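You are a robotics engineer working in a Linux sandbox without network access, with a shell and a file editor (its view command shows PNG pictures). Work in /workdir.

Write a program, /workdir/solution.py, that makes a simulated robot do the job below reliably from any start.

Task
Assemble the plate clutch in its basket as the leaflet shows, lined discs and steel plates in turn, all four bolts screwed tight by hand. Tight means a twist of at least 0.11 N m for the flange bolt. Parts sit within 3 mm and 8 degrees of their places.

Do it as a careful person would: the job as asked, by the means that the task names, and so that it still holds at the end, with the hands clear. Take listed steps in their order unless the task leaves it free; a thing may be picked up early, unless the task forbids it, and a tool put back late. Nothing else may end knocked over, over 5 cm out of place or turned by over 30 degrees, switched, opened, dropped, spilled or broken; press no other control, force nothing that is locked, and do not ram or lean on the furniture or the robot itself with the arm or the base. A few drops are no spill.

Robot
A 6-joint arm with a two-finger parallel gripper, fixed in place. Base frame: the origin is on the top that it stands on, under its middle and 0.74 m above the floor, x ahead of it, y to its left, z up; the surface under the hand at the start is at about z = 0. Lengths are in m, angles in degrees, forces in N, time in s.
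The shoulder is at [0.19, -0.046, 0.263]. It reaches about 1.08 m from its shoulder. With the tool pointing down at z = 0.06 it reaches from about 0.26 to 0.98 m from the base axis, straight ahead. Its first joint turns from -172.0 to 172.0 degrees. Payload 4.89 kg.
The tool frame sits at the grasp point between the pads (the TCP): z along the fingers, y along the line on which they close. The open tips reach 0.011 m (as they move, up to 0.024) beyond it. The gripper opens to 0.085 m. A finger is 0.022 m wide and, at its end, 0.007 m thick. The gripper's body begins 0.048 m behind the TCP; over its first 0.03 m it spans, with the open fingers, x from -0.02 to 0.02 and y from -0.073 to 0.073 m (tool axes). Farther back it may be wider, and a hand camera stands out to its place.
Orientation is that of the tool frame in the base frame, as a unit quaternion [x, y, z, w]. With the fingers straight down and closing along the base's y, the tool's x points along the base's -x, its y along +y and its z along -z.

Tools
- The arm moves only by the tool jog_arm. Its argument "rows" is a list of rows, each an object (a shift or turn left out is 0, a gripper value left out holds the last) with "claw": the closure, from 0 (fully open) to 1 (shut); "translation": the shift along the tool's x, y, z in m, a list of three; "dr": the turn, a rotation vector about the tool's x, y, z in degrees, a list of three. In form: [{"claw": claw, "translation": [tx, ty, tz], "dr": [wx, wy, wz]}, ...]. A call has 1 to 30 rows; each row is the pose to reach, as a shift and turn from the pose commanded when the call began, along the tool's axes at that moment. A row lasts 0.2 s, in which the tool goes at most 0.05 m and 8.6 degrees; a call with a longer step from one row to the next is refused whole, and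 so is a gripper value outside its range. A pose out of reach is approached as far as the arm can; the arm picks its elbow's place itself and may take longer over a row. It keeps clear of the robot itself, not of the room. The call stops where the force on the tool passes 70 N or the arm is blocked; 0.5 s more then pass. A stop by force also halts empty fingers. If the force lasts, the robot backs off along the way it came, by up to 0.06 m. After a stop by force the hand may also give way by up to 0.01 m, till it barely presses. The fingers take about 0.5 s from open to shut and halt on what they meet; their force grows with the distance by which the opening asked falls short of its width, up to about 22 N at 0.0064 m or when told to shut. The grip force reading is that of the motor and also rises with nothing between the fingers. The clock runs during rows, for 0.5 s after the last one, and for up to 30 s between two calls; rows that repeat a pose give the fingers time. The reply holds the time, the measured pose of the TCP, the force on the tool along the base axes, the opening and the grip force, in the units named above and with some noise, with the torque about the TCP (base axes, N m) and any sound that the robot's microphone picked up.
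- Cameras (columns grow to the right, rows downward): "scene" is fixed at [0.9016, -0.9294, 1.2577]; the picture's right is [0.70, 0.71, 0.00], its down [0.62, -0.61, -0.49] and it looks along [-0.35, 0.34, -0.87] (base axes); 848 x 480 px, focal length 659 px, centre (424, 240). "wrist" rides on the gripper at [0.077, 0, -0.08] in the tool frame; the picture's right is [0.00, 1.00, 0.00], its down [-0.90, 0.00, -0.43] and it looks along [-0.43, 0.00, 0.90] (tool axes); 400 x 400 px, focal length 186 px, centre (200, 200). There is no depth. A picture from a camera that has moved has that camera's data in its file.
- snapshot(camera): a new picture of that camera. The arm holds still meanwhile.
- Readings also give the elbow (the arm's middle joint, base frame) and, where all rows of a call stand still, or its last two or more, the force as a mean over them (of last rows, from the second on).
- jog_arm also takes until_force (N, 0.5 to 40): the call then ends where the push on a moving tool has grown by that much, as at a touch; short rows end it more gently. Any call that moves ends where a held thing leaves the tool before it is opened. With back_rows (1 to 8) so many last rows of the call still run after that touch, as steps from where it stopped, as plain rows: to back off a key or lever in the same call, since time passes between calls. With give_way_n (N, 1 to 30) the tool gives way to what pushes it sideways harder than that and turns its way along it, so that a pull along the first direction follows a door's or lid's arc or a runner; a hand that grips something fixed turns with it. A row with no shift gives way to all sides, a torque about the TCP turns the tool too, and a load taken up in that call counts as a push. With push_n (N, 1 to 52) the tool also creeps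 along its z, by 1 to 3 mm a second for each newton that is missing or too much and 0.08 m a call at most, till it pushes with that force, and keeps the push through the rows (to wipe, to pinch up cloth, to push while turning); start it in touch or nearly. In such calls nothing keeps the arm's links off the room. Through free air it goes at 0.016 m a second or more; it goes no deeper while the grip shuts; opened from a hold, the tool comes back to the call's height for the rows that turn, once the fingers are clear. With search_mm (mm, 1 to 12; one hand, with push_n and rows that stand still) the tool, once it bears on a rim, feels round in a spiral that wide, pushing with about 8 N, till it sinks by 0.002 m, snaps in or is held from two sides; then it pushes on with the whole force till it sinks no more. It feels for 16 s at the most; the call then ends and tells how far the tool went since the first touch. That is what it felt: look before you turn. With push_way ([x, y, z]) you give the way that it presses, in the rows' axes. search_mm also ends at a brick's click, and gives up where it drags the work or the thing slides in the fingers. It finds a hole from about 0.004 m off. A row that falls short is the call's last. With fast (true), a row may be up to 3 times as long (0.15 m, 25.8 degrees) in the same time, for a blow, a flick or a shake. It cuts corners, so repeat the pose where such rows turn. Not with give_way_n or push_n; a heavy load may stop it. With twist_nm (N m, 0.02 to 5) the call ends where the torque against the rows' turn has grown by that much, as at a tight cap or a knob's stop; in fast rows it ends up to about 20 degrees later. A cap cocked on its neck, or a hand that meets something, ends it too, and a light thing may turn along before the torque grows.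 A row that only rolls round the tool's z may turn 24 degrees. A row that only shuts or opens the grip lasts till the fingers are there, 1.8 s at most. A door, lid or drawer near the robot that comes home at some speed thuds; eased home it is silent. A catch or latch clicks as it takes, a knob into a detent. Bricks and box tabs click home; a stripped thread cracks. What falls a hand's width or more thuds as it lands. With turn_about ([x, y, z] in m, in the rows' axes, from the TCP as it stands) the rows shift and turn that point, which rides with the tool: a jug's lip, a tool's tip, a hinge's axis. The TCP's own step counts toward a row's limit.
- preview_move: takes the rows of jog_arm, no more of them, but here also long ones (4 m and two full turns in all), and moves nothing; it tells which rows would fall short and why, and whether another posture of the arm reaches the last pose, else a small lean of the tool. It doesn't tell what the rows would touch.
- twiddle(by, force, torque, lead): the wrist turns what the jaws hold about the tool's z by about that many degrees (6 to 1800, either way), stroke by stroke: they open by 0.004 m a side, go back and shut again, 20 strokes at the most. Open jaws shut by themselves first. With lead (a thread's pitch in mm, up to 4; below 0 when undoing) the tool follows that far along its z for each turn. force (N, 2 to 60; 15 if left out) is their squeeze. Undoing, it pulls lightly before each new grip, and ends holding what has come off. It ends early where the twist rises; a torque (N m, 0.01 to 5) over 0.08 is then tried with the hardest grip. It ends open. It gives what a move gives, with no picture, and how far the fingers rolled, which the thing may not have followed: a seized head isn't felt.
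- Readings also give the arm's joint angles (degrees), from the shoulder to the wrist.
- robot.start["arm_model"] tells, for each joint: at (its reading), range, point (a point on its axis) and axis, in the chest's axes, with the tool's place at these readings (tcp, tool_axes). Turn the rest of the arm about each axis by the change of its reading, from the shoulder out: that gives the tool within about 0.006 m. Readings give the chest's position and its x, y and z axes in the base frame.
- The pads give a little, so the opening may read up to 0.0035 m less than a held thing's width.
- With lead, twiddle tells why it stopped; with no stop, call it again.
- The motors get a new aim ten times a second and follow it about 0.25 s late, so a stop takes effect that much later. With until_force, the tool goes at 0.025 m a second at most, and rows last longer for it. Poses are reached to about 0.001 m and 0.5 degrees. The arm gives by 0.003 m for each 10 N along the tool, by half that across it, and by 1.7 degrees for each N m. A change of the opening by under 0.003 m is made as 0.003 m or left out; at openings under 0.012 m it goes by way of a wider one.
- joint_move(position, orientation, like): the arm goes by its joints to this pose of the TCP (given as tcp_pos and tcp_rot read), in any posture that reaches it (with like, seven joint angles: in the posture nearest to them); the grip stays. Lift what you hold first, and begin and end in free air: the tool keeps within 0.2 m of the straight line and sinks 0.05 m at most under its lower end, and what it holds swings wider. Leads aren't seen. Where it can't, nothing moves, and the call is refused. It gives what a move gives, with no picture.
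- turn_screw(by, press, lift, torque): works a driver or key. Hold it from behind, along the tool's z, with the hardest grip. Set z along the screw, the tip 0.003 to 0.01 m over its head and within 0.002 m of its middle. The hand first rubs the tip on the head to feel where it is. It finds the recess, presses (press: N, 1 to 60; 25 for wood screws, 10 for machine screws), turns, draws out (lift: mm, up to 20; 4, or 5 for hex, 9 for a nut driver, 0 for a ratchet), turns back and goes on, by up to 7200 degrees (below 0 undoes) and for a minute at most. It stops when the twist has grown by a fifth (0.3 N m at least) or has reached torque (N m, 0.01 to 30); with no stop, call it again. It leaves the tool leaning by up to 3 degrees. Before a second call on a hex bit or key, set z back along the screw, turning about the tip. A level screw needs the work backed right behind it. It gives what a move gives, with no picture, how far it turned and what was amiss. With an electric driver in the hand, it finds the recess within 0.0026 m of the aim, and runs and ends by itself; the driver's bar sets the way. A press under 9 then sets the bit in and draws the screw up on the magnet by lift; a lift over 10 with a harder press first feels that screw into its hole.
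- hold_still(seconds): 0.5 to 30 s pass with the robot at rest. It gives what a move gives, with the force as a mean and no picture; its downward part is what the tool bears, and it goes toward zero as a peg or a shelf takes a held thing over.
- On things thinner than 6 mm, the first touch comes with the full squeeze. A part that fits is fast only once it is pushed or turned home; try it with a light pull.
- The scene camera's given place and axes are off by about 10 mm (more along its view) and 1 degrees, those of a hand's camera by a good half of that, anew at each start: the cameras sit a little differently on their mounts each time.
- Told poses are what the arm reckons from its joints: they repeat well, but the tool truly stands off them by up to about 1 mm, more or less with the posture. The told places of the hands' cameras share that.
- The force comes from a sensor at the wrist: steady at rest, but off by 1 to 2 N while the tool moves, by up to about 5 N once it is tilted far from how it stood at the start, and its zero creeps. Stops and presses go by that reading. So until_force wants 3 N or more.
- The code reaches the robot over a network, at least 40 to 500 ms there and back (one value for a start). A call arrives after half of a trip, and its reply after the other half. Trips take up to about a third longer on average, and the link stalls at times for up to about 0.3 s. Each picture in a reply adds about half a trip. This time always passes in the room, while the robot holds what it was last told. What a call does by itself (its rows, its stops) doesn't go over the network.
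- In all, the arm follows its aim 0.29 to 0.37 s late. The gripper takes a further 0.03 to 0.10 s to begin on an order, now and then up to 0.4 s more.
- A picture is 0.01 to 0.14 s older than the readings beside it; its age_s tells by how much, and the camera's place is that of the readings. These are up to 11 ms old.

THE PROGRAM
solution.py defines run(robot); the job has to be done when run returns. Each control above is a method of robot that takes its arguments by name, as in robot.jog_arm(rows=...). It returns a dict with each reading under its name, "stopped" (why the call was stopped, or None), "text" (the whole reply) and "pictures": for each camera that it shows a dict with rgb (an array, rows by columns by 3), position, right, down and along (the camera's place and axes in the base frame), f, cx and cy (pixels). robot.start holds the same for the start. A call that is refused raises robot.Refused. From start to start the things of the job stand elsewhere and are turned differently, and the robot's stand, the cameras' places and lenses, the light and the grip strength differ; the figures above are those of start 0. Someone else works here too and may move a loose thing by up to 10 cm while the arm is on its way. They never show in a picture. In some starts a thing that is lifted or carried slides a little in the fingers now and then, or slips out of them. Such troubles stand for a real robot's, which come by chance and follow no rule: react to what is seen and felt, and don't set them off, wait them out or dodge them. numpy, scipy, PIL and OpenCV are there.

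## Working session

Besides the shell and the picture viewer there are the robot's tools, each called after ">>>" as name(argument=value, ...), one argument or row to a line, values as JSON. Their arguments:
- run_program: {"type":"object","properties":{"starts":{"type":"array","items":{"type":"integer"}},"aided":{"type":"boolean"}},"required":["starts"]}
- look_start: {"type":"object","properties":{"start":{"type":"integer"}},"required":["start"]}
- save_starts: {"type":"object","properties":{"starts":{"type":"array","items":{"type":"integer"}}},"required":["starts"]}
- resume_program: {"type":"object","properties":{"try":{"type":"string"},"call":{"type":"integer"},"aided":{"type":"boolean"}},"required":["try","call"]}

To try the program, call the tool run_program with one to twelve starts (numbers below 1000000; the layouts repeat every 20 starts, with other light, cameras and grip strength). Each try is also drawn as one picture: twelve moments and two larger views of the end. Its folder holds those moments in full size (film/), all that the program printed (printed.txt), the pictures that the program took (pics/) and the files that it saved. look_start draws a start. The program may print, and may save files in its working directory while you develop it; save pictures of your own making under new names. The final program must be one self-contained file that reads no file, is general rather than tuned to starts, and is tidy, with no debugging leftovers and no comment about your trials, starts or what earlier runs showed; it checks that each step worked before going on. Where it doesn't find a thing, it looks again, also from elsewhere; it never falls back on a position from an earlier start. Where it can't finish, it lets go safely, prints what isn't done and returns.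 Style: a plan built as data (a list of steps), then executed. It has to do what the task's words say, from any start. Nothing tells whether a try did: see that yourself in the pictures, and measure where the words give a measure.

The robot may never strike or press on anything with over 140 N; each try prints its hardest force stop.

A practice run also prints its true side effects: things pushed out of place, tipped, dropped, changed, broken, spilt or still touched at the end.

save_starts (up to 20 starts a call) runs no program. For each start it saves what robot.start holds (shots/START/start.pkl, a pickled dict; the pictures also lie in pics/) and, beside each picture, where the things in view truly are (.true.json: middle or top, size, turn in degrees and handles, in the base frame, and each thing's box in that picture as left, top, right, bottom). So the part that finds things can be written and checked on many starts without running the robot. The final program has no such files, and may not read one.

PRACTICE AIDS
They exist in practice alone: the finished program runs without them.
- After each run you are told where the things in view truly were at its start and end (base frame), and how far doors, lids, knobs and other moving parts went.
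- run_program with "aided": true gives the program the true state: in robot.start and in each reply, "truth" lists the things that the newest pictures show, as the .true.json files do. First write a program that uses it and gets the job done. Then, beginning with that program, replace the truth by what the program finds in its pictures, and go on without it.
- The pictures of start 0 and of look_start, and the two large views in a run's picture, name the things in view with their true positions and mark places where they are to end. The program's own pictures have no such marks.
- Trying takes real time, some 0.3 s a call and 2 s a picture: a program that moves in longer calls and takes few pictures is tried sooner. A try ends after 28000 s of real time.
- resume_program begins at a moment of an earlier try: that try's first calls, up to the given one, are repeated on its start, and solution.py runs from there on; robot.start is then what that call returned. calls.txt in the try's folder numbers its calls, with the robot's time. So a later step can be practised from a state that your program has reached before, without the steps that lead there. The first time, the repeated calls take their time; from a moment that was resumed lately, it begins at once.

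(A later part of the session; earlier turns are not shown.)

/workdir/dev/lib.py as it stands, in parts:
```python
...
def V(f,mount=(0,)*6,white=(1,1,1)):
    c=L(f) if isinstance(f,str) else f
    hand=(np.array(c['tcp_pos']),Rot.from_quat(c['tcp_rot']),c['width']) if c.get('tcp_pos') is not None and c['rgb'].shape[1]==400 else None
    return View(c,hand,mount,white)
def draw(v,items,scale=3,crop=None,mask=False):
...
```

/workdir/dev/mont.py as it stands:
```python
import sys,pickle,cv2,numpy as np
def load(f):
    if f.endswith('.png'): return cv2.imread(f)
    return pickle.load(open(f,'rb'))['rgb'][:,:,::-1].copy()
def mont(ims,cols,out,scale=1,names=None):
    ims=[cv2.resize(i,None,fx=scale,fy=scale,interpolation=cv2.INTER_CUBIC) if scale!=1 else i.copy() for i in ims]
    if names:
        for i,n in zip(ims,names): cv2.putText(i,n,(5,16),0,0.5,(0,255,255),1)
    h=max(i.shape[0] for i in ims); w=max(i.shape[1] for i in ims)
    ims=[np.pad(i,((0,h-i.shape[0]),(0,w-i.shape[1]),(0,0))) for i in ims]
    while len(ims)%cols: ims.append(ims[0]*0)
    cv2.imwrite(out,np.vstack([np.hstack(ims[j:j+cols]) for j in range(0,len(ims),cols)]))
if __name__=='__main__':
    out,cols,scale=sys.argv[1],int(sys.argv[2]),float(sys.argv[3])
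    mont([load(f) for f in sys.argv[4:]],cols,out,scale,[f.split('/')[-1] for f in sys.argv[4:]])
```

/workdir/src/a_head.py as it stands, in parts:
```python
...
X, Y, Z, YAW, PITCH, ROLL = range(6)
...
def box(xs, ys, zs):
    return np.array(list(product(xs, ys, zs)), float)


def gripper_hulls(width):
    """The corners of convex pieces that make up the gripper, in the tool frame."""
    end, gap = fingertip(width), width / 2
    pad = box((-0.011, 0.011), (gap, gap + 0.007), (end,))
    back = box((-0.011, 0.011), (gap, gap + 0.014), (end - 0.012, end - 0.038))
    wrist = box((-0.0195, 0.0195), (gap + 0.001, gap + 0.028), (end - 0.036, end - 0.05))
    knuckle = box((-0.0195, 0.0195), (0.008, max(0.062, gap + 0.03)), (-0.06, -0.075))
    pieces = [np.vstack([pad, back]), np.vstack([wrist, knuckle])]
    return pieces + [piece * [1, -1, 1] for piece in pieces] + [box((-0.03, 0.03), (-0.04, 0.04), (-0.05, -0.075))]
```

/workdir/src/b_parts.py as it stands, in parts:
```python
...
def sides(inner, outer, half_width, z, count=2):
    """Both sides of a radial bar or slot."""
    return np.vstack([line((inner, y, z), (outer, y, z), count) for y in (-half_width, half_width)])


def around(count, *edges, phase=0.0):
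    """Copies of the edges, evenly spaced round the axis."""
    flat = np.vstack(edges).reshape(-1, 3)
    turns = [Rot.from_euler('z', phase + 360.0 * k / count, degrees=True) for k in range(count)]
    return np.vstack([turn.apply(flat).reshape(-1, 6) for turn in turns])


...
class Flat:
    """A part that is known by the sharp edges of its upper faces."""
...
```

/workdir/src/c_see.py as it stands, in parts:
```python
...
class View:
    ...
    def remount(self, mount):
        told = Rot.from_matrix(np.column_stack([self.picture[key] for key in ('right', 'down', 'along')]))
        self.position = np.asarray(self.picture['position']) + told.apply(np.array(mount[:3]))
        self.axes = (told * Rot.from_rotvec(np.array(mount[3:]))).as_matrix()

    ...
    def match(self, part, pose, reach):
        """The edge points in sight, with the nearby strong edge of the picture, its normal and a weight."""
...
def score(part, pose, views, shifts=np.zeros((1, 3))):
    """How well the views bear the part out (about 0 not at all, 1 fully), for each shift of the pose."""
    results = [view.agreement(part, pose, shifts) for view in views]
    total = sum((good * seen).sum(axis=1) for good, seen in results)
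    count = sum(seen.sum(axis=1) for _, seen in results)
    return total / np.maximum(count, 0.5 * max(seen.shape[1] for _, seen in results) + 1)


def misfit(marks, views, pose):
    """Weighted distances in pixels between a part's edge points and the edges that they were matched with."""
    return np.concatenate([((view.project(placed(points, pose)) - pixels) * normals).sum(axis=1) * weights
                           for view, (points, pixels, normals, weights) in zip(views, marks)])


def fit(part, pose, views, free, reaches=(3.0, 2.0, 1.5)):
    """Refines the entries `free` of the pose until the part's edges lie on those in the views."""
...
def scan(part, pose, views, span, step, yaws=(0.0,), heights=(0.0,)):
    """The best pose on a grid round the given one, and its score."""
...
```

View /workdir/v/a.png

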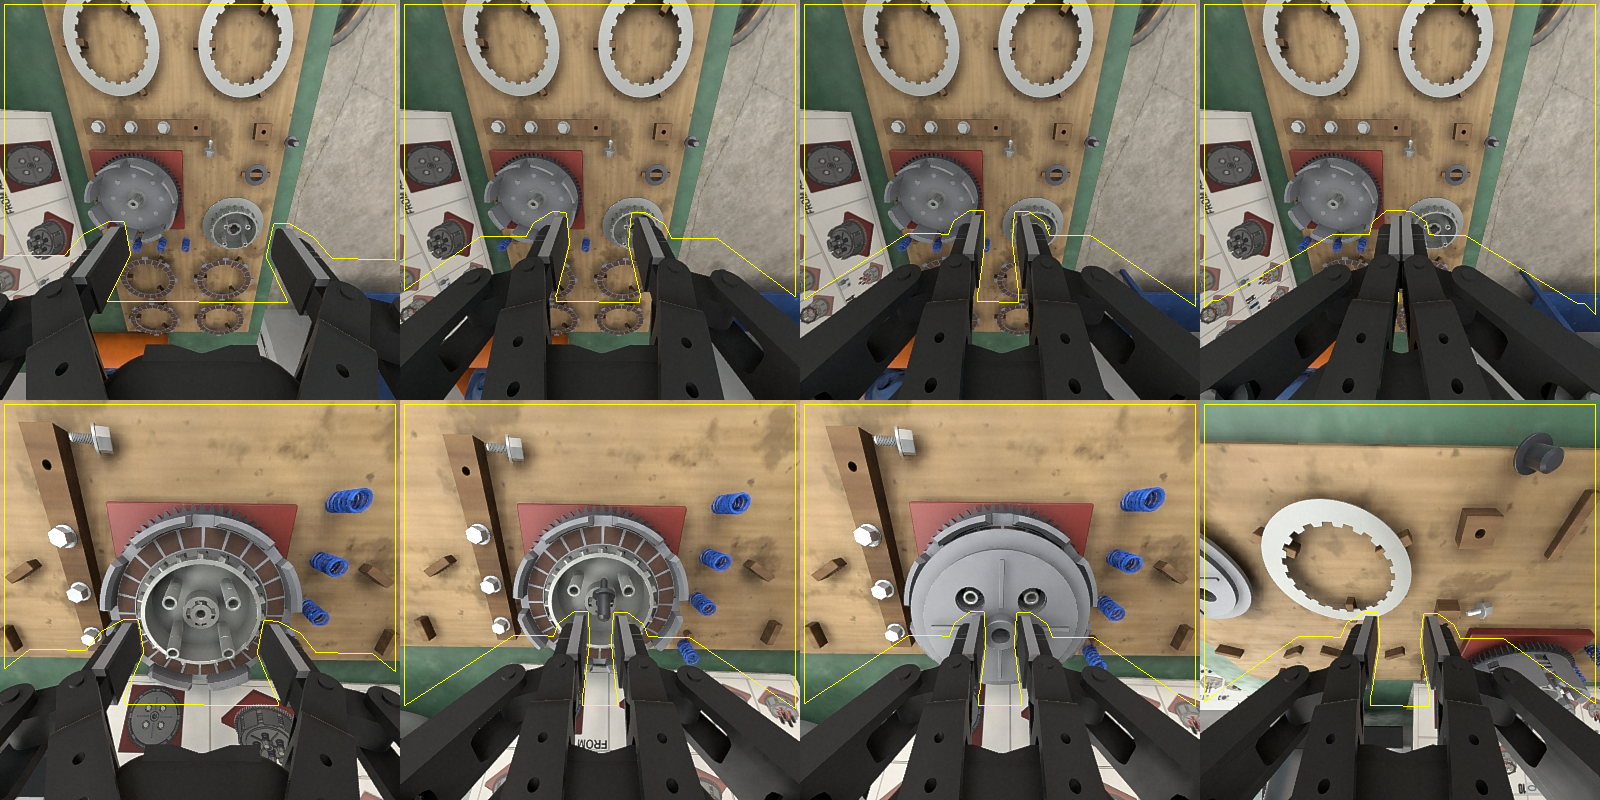

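```bash
cd /workdir; python3 - <<'E'
import re
s=open('src/a_head.py').read()
a=s.index("    wrist = box("); b=s.index("\n\n",s.index("    return pieces"))
s=s[:a]+'''    inner = [box((-0.0195, 0.0195), (gap + 0.001, gap + 0.014), (end - 0.039,)),
             box((-0.0195, 0.0195), (0.006, 0.022), (-0.078,))]
    outer = [box((-0.0135, 0.0135), (gap + 0.01, gap + 0.03), (end - 0.044,)),
             box((-0.0135, 0.0135), (0.04, 0.048 + 0.6 * gap), (-0.065, -0.078))]
    pieces = [np.vstack(piece) for piece in ([pad, back], inner, outer)]
    body = np.vstack([box((-0.02, 0.02), (-0.035, 0.035), (-0.048,)), box((-0.038, 0.038), (-0.038, 0.038), (-0.08,))])
    return pieces + [piece * [1, -1, 1] for piece in pieces] + [body]'''+s[b:]
open('src/a_head.py','w').write(s)
E
cat >> src/c_see.py <<'E'
def calibrate(views, basket):
    """The hand camera's mount and the basket's pose, from views of the empty basket from several sides."""
    marks = []
    for view in views:
        pose = scan(BASKET, basket, [view], 0.021, 0.0015, heights=np.arange(-0.015, 0.016, 0.003))[0]
        pose = scan(BASKET, pose, [view], 0.002, 0.0005, np.arange(-6, 6.1, 1.0), (-0.0015, 0, 0.0015))[0]
        marks.append(view.match(BASKET, fit(BASKET, pose, [view], (X, Y, Z, YAW)), 1.5))

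    def apply(change):
        for view in views:
            view.remount(0.001 * change[3:] * [1, 1, 1, 5, 5, 5])
        return basket + [0.001 * change[0], 0.001 * change[1], 0, change[2], 0, 0]

    change = np.zeros(9)
    for spread in (2.0, 0.5, 0.3):
        change = least_squares(lambda c: np.append(misfit(marks, views, apply(c)), 0.05 * c), change,
                               loss='cauchy', f_scale=spread, ftol=1e-5).x
        pose = apply(change)
        marks = [view.match(BASKET, pose, 1.5) for view in views]
    return 0.001 * change[3:] * [1, 1, 1, 5, 5, 5], pose


E
cat > dev/t.py <<'E'
from lib import *
import time
fs=['runs/003_start0/basket0.pkl','runs/003_start0/basket1.pkl']+[f'runs/004_start0/bask_{k}.pkl' for k in 'tuv']+['runs/005_start0/b0.pkl','runs/005_start0/b1.pkl']
vs=[V(f) for f in fs]; t=time.time()
m,b=calibrate(vs,np.array([0.350,-0.36,0,2,0,0])); print(m,b,time.time()-t,np.load('dev/cal0.npy'))
np.save('dev/m0.npy',m)
def dims(part,pose,vs,feats):
    for name,mk,x0 in feats:
        x=np.array(x0,float)
        for it,reach in enumerate((2,1.5,1.5)):
            P=Flat('x',(mk(*x),),0,0,0,0); e0=np.vstack(P.edges)
            marks=[v.match(P,pose,reach) for v in vs]
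            idx=[[np.argmin(np.linalg.norm(e0[:,:3]-p,axis=1)) for p in mm[0]] for mm in marks]
            def res(d):
                e=e0[:,:3].copy(); e[:,2]+=d[1]; e[:,:2]+=d[0]*np.column_stack([e0[:,4],-e0[:,3]])
                return misfit([(e[i].reshape(-1,3),)+mm[1:] for i,mm in zip(idx,marks)],vs,pose)
            s=least_squares(res,[0,0],x_scale=0.001,diff_step=None,loss='cauchy',f_scale=0.3); x=x+s.x
        print(f'  {name:12s}',np.round(np.array(x0)*1000,2),'->',np.round(x*1000,2),'rms',round(float(np.median(abs(s.fun))),2),'score',score(Flat('x',(mk(*x),),0,0,0,0),pose,vs).round(2))
C=lambda r,z:arc(r,z)
dims(BASKET,b,vs,[('rim in',lambda r,z:around(8,arc(r,z,9,36)),(0.0615,0.082)),('rim out',lambda r,z:around(8,arc(r,z,9,36)),(0.066,0.082)),('rivet',lambda r,z:around(8,arc(r,z,at=(0.04,0))),(0.003,0.045)),('hole',C,(0.0032,0.067)),('core',C,(0.008,0.067)),('collar',C,(0.015,0.046))])
ims=[draw(vs[i],[(BASKET,b)],2,530) for i in (0,2,6)]
for part,p0,fs,feats in (
 (CENTRE,(0.5175,-0.4355),['003_start0/hub0','003_start0/hub1','004_start0/hub_t','004_start0/hub_u','004_start0/hub_v','005_start0/h0','004_start0/hub_s'],[('fl',C,(0.06,-0.017)),('in',C,(0.039,0.0065)),('out',C,(0.0415,0.0065)),('boss',C,(0.0135,-0.002)),('pin',lambda r,z:around(4,arc(r,z,at=(0.0265,0)),phase=45),(0.0031,0.02)),('pout',lambda r,z:around(4,arc(r,z,at=(0.0265,0)),phase=45),(0.0047,0.02))]),
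 (COVER,(0.5075,-0.01),['003_start0/cover0','003_start0/cover1','004_start0/cover_s'],[('fl',C,(0.06,-0.0025)),('up',C,(0.05,0.0045)),('boss',C,(0.011,0.0145)),('hole',C,(0.0055,0.0145)),('cup',lambda r,z:around(4,arc(r,z,at=(0.0265,0)),phase=45),(0.0088,0.0045))]),
 (DISC,(0.5075,-0.5763),['003_start0/disc0','003_start0/disc1','005_start0/d0'],[('in',C,(0.0465,0.0015)),('out',lambda r,z:around(8,arc(r,z,8,37)),(0.06,0.0015)),('tab',lambda r,z:around(8,arc(r,z,-4,4)),(0.0665,0.001))]),
 (PLATE,(0.5075,-0.154),['003_start0/plate0','003_start0/plate1','005_start0/p0'],[('out',C,(0.06,0.001)),('root',lambda r,z:around(20,arc(r,z,-3,3)),(0.0455,0.001)),('tip',lambda r,z:around(20,arc(r,z,6,12)),(0.0425,0.001))]),
 (WASHER,(0.5475,-0.3305),['003_start0/washer0','003_start0/washer1','005_start0/w0'],[('out',C,(0.019,0.001)),('in',C,(0.011,0.001))])):
    vs=[V('runs/'+f+'.pkl',m) for f in fs]; p=fit(part,[*p0,part.rest,0,0,0],vs,(X,Y,Z,YAW)); print(part.name,p,score(part,p,vs))
    p[2]=part.rest; p=fit(part,p,vs,(X,Y,YAW))
    dims(part,p,vs,feats); ims.append(draw(vs[1],[(part,p)],2,530))
mont(ims,4,'v/a.png',0.75)
E
python3 dev/t.py
```

```text
[-0.0025  0.0094  0.0064  0.0133  0.0141 -0.0062] [ 0.3478 -0.365   0.     -0.2777  0.      0.    ] 4.04224157333374 [-0.0013  0.0076  0.0061  0.0043  0.0057 -0.0117]
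  rim in       [61.5 82. ] -> [63.04 80.27] rms 0.31 score [0.74]
  rim out      [66. 82.] -> [66.38 80.17] rms 0.41 score [0.85]
  rivet        [ 3. 45.] -> [ 3.54 45.67] rms 0.32 score [0.84]
  hole         [ 3.2 67. ] -> [ 3.04 67.47] rms 0.26 score [0.91]
  core         [ 8. 67.] -> [ 7.89 68.21] rms 0.24 score [0.68]
  collar       [15. 46.] -> [15.25 46.27] rms 0.19 score [0.39]
splined centre [ 0.5175 -0.4353  0.0319 -0.0434  0.      0.    ] [0.8148]
  fl           [ 60. -17.] -> [ 59.78 -16.4 ] rms 0.25 score [0.9]
  in           [39.   6.5] -> [39.01  5.73] rms 0.24 score [0.92]
  out          [41.5  6.5] -> [42.1   5.66] rms 0.24 score [0.64]
  boss         [13.5 -2. ] -> [13.65 -2.46] rms 0.23 score [0.9]
  pin          [ 3.1 20. ] -> [ 2.68 20.12] rms 0.39 score [0.79]
  pout         [ 4.7 20. ] -> [ 4.65 19.87] rms 0.37 score [0.76]
spring cover [ 0.5078 -0.0096  0.0266 -0.3954  0.      0.    ] [0.8033]
  fl           [60.  -2.5] -> [59.75 -0.77] rms 0.33 score [0.96]
  up           [50.   4.5] -> [49.63  4.56] rms 0.17 score [0.68]
  boss         [11.  14.5] -> [10.54 13.74] rms 0.22 score [0.77]
  hole         [ 5.5 14.5] -> [ 5.05 14.33] rms 0.31 score [0.96]
  cup          [8.8 4.5] -> [8.52 4.57] rms 0.25 score [0.92]
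lined disc [ 0.5074 -0.576   0.025  -0.1821  0.      0.    ] [0.8946]
  in           [46.5  1.5] -> [46.42  1.14] rms 0.25 score [0.95]
  out          [60.   1.5] -> [60.11  0.54] rms 0.5 score [0.76]
  tab          [66.5  1. ] -> [66.1   1.48] rms 0.22 score [0.96]
steel plate [ 0.5076 -0.1539  0.0242 -0.137   0.      0.    ] [0.9488]
  out          [60.  1.] -> [59.64  0.72] rms 0.12 score [0.98]
  root         [45.5  1. ] -> [45.53  0.41] rms 0.13 score [0.98]
  tip          [42.5  1. ] -> [42.51  0.26] rms 0.12 score [0.98]
washer [ 0.5475 -0.3295  0.0198  4.7247  0.      0.    ] [0.9222]
  out          [19.  1.] -> [18.96 -0.01] rms 0.23 score [0.93]
  in           [11.  1.] -> [10.89  0.47] rms 0.24 score [0.9]
```

View /workdir/v/a.png

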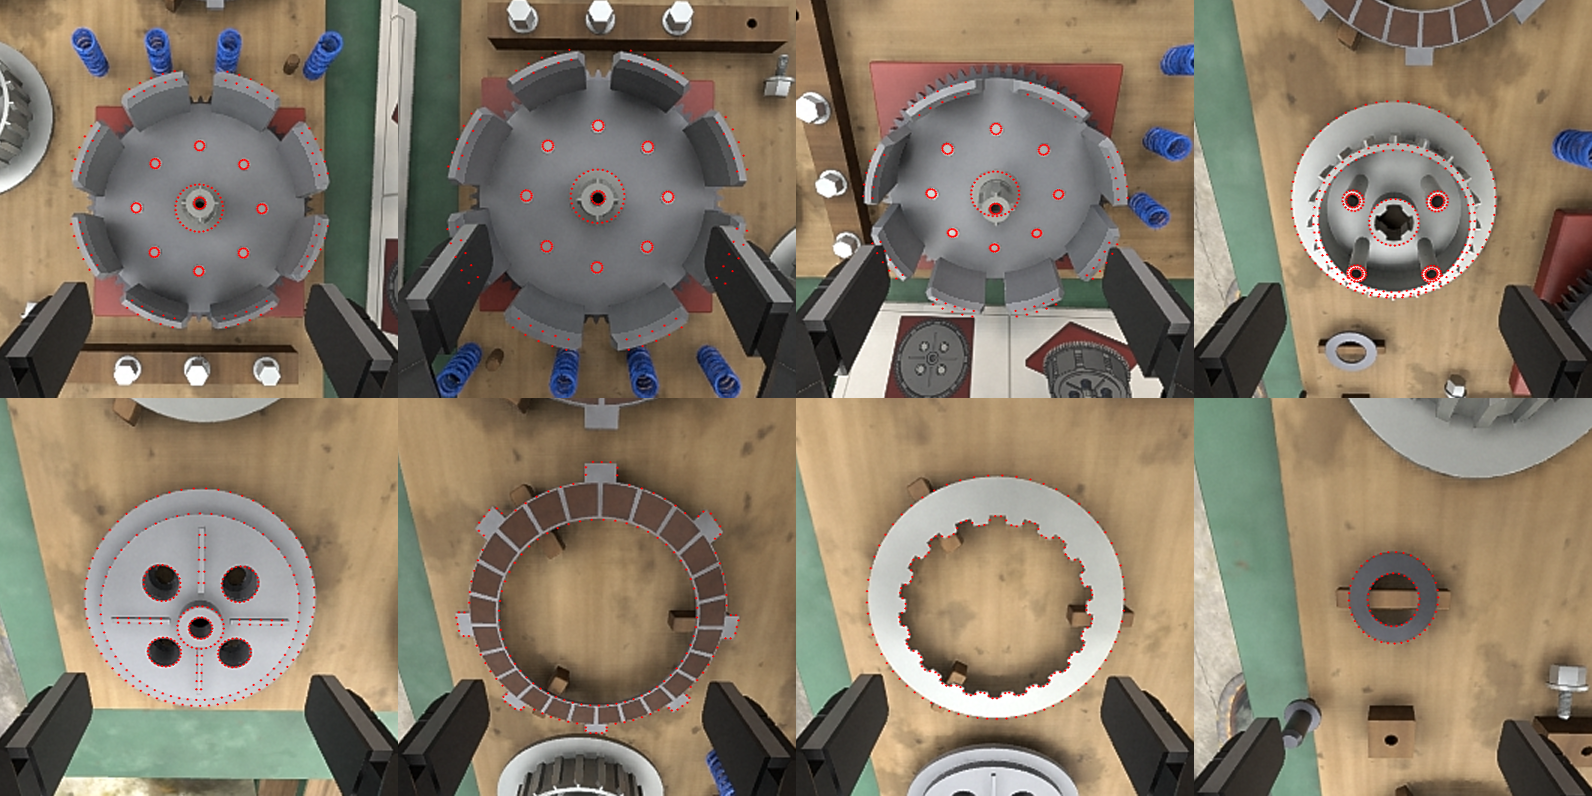

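```bash
cd /workdir; ls; ls src dev runs; cat src/a_head.py src/b_parts.py
```

```text
dev
pics
runs
shots
solution.py
src
start0
v
dev:
base0.py
base1.py
cal0.npy
cal0.py
crop.py
exp.py
geo.py
lib.py
m0.npy
m2.py
m3.py
m4.py
meas.py
mont.py
t.py

runs:
002_start0
003_start0
004_start0
005_start0
006_start0
007_start0
008_start10
008_start14
008_start16
008_start6
010_start0
011_start0
012_start0
013_start0
014_start0
015_start0
016_start0

src:
a_head.py
b_parts.py
c_see.py
"""Assembles the plate clutch: washer, splined centre, discs and plates in turn, push piece, cover, springs, bolts.

The scene camera finds the board. The hand camera is calibrated on the basket and then measures every part by
fitting its known edges. Lengths are in m and angles in degrees. The pose of a part is [x, y, z, yaw, pitch, roll]
of its middle in the base frame.
"""
from dataclasses import dataclass
from functools import cached_property
from itertools import product

import cv2
import numpy as np
from scipy.optimize import least_squares
from scipy.spatial.transform import Rotation as Rot

X, Y, Z, YAW, PITCH, ROLL = range(6)
UP = np.array([0.0, 0.0, 1.0])


# ---------------------------------------------------------------- geometry

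def heading(angle):
    """The level unit vector that points at this angle."""
    return np.array([np.cos(np.radians(angle)), np.sin(np.radians(angle)), 0.0])


def bearing(vector):
    return float(np.degrees(np.arctan2(vector[1], vector[0])))


def wrap(angle, period=360.0):
    return (angle + period / 2) % period - period / 2


def apart(a, b):
    """The level distance between two points or poses."""
    return float(np.hypot(a[X] - b[X], a[Y] - b[Y]))


def axes_of(pose):
    return Rot.from_euler('ZYX', pose[YAW:], degrees=True)


def placed(points, pose):
    """Points of a part, in the base frame."""
    return np.asarray(points) @ axes_of(pose).as_matrix().T + pose[:3]


def tool_axes(side, lean=0.0):
    """Fingers down with the hand camera toward the bearing `side`; a positive lean lays the wrist over to that side."""
    return Rot.from_euler('ZY', [side + 180.0, 180.0 - lean], degrees=True)


def fingertip(width):
    """How far the fingertips reach beyond the TCP at this opening."""
    return float(np.sqrt(0.0576 ** 2 - (width / 2 - 0.0054) ** 2) - 0.0331)


def box(xs, ys, zs):
    return np.array(list(product(xs, ys, zs)), float)


def gripper_hulls(width):
    """The corners of convex pieces that make up the gripper, in the tool frame."""
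    end, gap = fingertip(width), width / 2
    pad = box((-0.011, 0.011), (gap, gap + 0.007), (end,))
    back = box((-0.011, 0.011), (gap, gap + 0.014), (end - 0.012, end - 0.038))
    inner = [box((-0.0195, 0.0195), (gap + 0.001, gap + 0.014), (end - 0.039,)),
             box((-0.0195, 0.0195), (0.006, 0.022), (-0.078,))]
    outer = [box((-0.0135, 0.0135), (gap + 0.01, gap + 0.03), (end - 0.044,)),
             box((-0.0135, 0.0135), (0.04, 0.048 + 0.6 * gap), (-0.065, -0.078))]
    pieces = [np.vstack(piece) for piece in ([pad, back], inner, outer)]
    body = np.vstack([box((-0.02, 0.02), (-0.035, 0.035), (-0.048,)), box((-0.038, 0.038), (-0.038, 0.038), (-0.08,))])
    return pieces + [piece * [1, -1, 1] for piece in pieces] + [body]


# ---------------------------------------------------------------- the parts

def arc(radius, z, start=0.0, end=360.0, at=(0.0, 0.0)):
    """Edge points (place and direction) along a level arc."""
    count = max(2, round(np.radians(end - start) * np.sqrt(radius / 0.0005)))
    angle = np.radians(start + (np.arange(count) + 0.5) * (end - start) / count)
    cos, sin = np.cos(angle), np.sin(angle)
    return np.column_stack([at[0] + radius * cos, at[1] + radius * sin, 0 * cos + z, -sin, cos, 0 * cos])


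def line(start, end, count):
    """Edge points (place and direction) along a straight line."""
    start, way = np.array(start, float), np.subtract(end, start)
    places = start + np.outer((np.arange(count) + 0.5) / count, way)
    return np.hstack([places, np.tile(way / np.linalg.norm(way), (count, 1))])


def sides(inner, outer, half_width, z, count=2):
    """Both sides of a radial bar or slot."""
    return np.vstack([line((inner, y, z), (outer, y, z), count) for y in (-half_width, half_width)])


def around(count, *edges, phase=0.0):
    """Copies of the edges, evenly spaced round the axis."""
    flat = np.vstack(edges).reshape(-1, 3)
    turns = [Rot.from_euler('z', phase + 360.0 * k / count, degrees=True) for k in range(count)]
    return np.vstack([turn.apply(flat).reshape(-1, 6) for turn in turns])


@dataclass(frozen=True, eq=False)
class Flat:
    """A part that is known by the sharp edges of its upper faces."""
    name: str
    edges: tuple
    period: float           # it looks the same after this turn
    radius: float
    height: float
    rest: float             # height of its middle as it is laid out

    def outline(self, view, pose):
        return np.vstack(self.edges)


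@dataclass(frozen=True, eq=False)
class Turned:
    """A small round part that is known by its colour and its silhouette."""
    name: str
    steps: tuple            # (bottom, top, radius) of each cylinder
    colour: str
    rests: tuple            # heights of its middle at which it may stand
    lying: tuple            # (height of its middle over the surface, pitch) as it lies
    period: float = 360.0

    @property
    def radius(self):
        return max(step[2] for step in self.steps)

    @property
    def height(self):
        return 2 * self.steps[-1][1]

    def outline(self, view, pose):
        """The points of its silhouette in this view; their directions run the same way round it."""
        eye = axes_of(pose).inv().apply(view.position - pose[:3])
        points, hulls = [], []
        for bottom, top, radius in self.steps:
            rims = np.vstack([arc(radius, z, 0.0, 360.0) for z in (bottom, top)])
            hulls.append(cv2.convexHull(view.project(placed(rims[:, :3], pose)).astype(np.float32)))
            points.append(rims)
            graze = np.degrees(np.arccos(min(1.0, radius / max(np.hypot(*eye[:2]), 1e-6))))
            for angle in (bearing(eye) - graze, bearing(eye) + graze):
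                foot = radius * heading(angle)
                points.append(line(foot + bottom * UP, foot + top * UP, max(1, round((top - bottom) / 0.0015))))
        points = np.vstack(points)
        pixels, normals = view.trace(points, pose)

        def covered(spots):
            return np.array([any(cv2.pointPolygonTest(hull, (float(u), float(v)), False) > 0 for hull in hulls)
                             for u, v in spots])

        ahead, behind = covered(pixels + 0.5 * normals), covered(pixels - 0.5 * normals)
        points[ahead, 3:] *= -1
        return points[ahead != behind]


BOARD_TOP = 0.012
BOARD_SIZE = (0.34, 0.86)
POST_CIRCLE = 0.0265
POST_TOP = 0.0885
SHAFT_TOP = 0.067

POST_ENDS = around(4, arc(0.0031, 0.02, at=(POST_CIRCLE, 0)), arc(0.0047, 0.02, at=(POST_CIRCLE, 0)), phase=45.0)
BASKET_RIM = around(8, arc(0.0615, 0.082, 9, 36), arc(0.066, 0.082, 9, 36))
BASKET = Flat('basket', (BASKET_RIM, around(8, arc(0.003, 0.045, at=(0.04, 0))), arc(0.0032, SHAFT_TOP),
                         arc(0.015, 0.046)), 45.0, 0.073, 0.082, 0.0)
WASHER = Flat('washer', (arc(0.019, 0.001), arc(0.011, 0.001)), 0.0, 0.019, 0.002, 0.021)
CENTRE = Flat('splined centre', (arc(0.06, -0.017), arc(0.039, 0.0065), arc(0.0415, 0.0065), arc(0.0135, -0.002),
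                                 POST_ENDS), 90.0, 0.06, 0.04, 0.032)
DISC = Flat('lined disc', (arc(0.0465, 0.0015), around(8, arc(0.06, 0.0015, 8, 37), sides(0.061, 0.066, 0.006, 0.001),
                                                       line((0.0665, -0.005, 0.001), (0.0665, 0.005, 0.001), 3))),
            45.0, 0.0665, 0.003, 0.0255)
PLATE = Flat('steel plate', (arc(0.06, 0.001), around(20, arc(0.0455, 0.001, -3, 3), arc(0.0425, 0.001, 6, 12),
                                                      sides(0.043, 0.045, 0.0033, 0.001, 1))),
             18.0, 0.06, 0.002, 0.025)
COVER = Flat('spring cover', (arc(0.06, -0.0025), arc(0.05, 0.0045), arc(0.011, 0.0145), arc(0.0055, 0.0145),
                              around(4, arc(0.0088, 0.0045, at=(POST_CIRCLE, 0)), phase=45.0),
                              around(4, sides(0.017, 0.044, 0.0013, 0.006, 5))), 90.0, 0.06, 0.029, 0.0265)
PUSH_PIECE = Turned('push piece', ((-0.0175, -0.0055, 0.00275), (-0.0055, -0.0025, 0.009), (-0.0025, 0.0175, 0.005)),
                    'grey', (0.0305,), (0.0085, 101.0))
SPRING = Turned('spring', ((-0.015, 0.015, 0.008),), 'blue', (0.027,), (0.008, 90.0))
BOLT = Turned('bolt', ((-0.013, 0.001, 0.003), (0.001, 0.003, 0.009), (0.003, 0.013, 0.007)),
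              'grey', (0.026,), (0.0095, 101.0))
```

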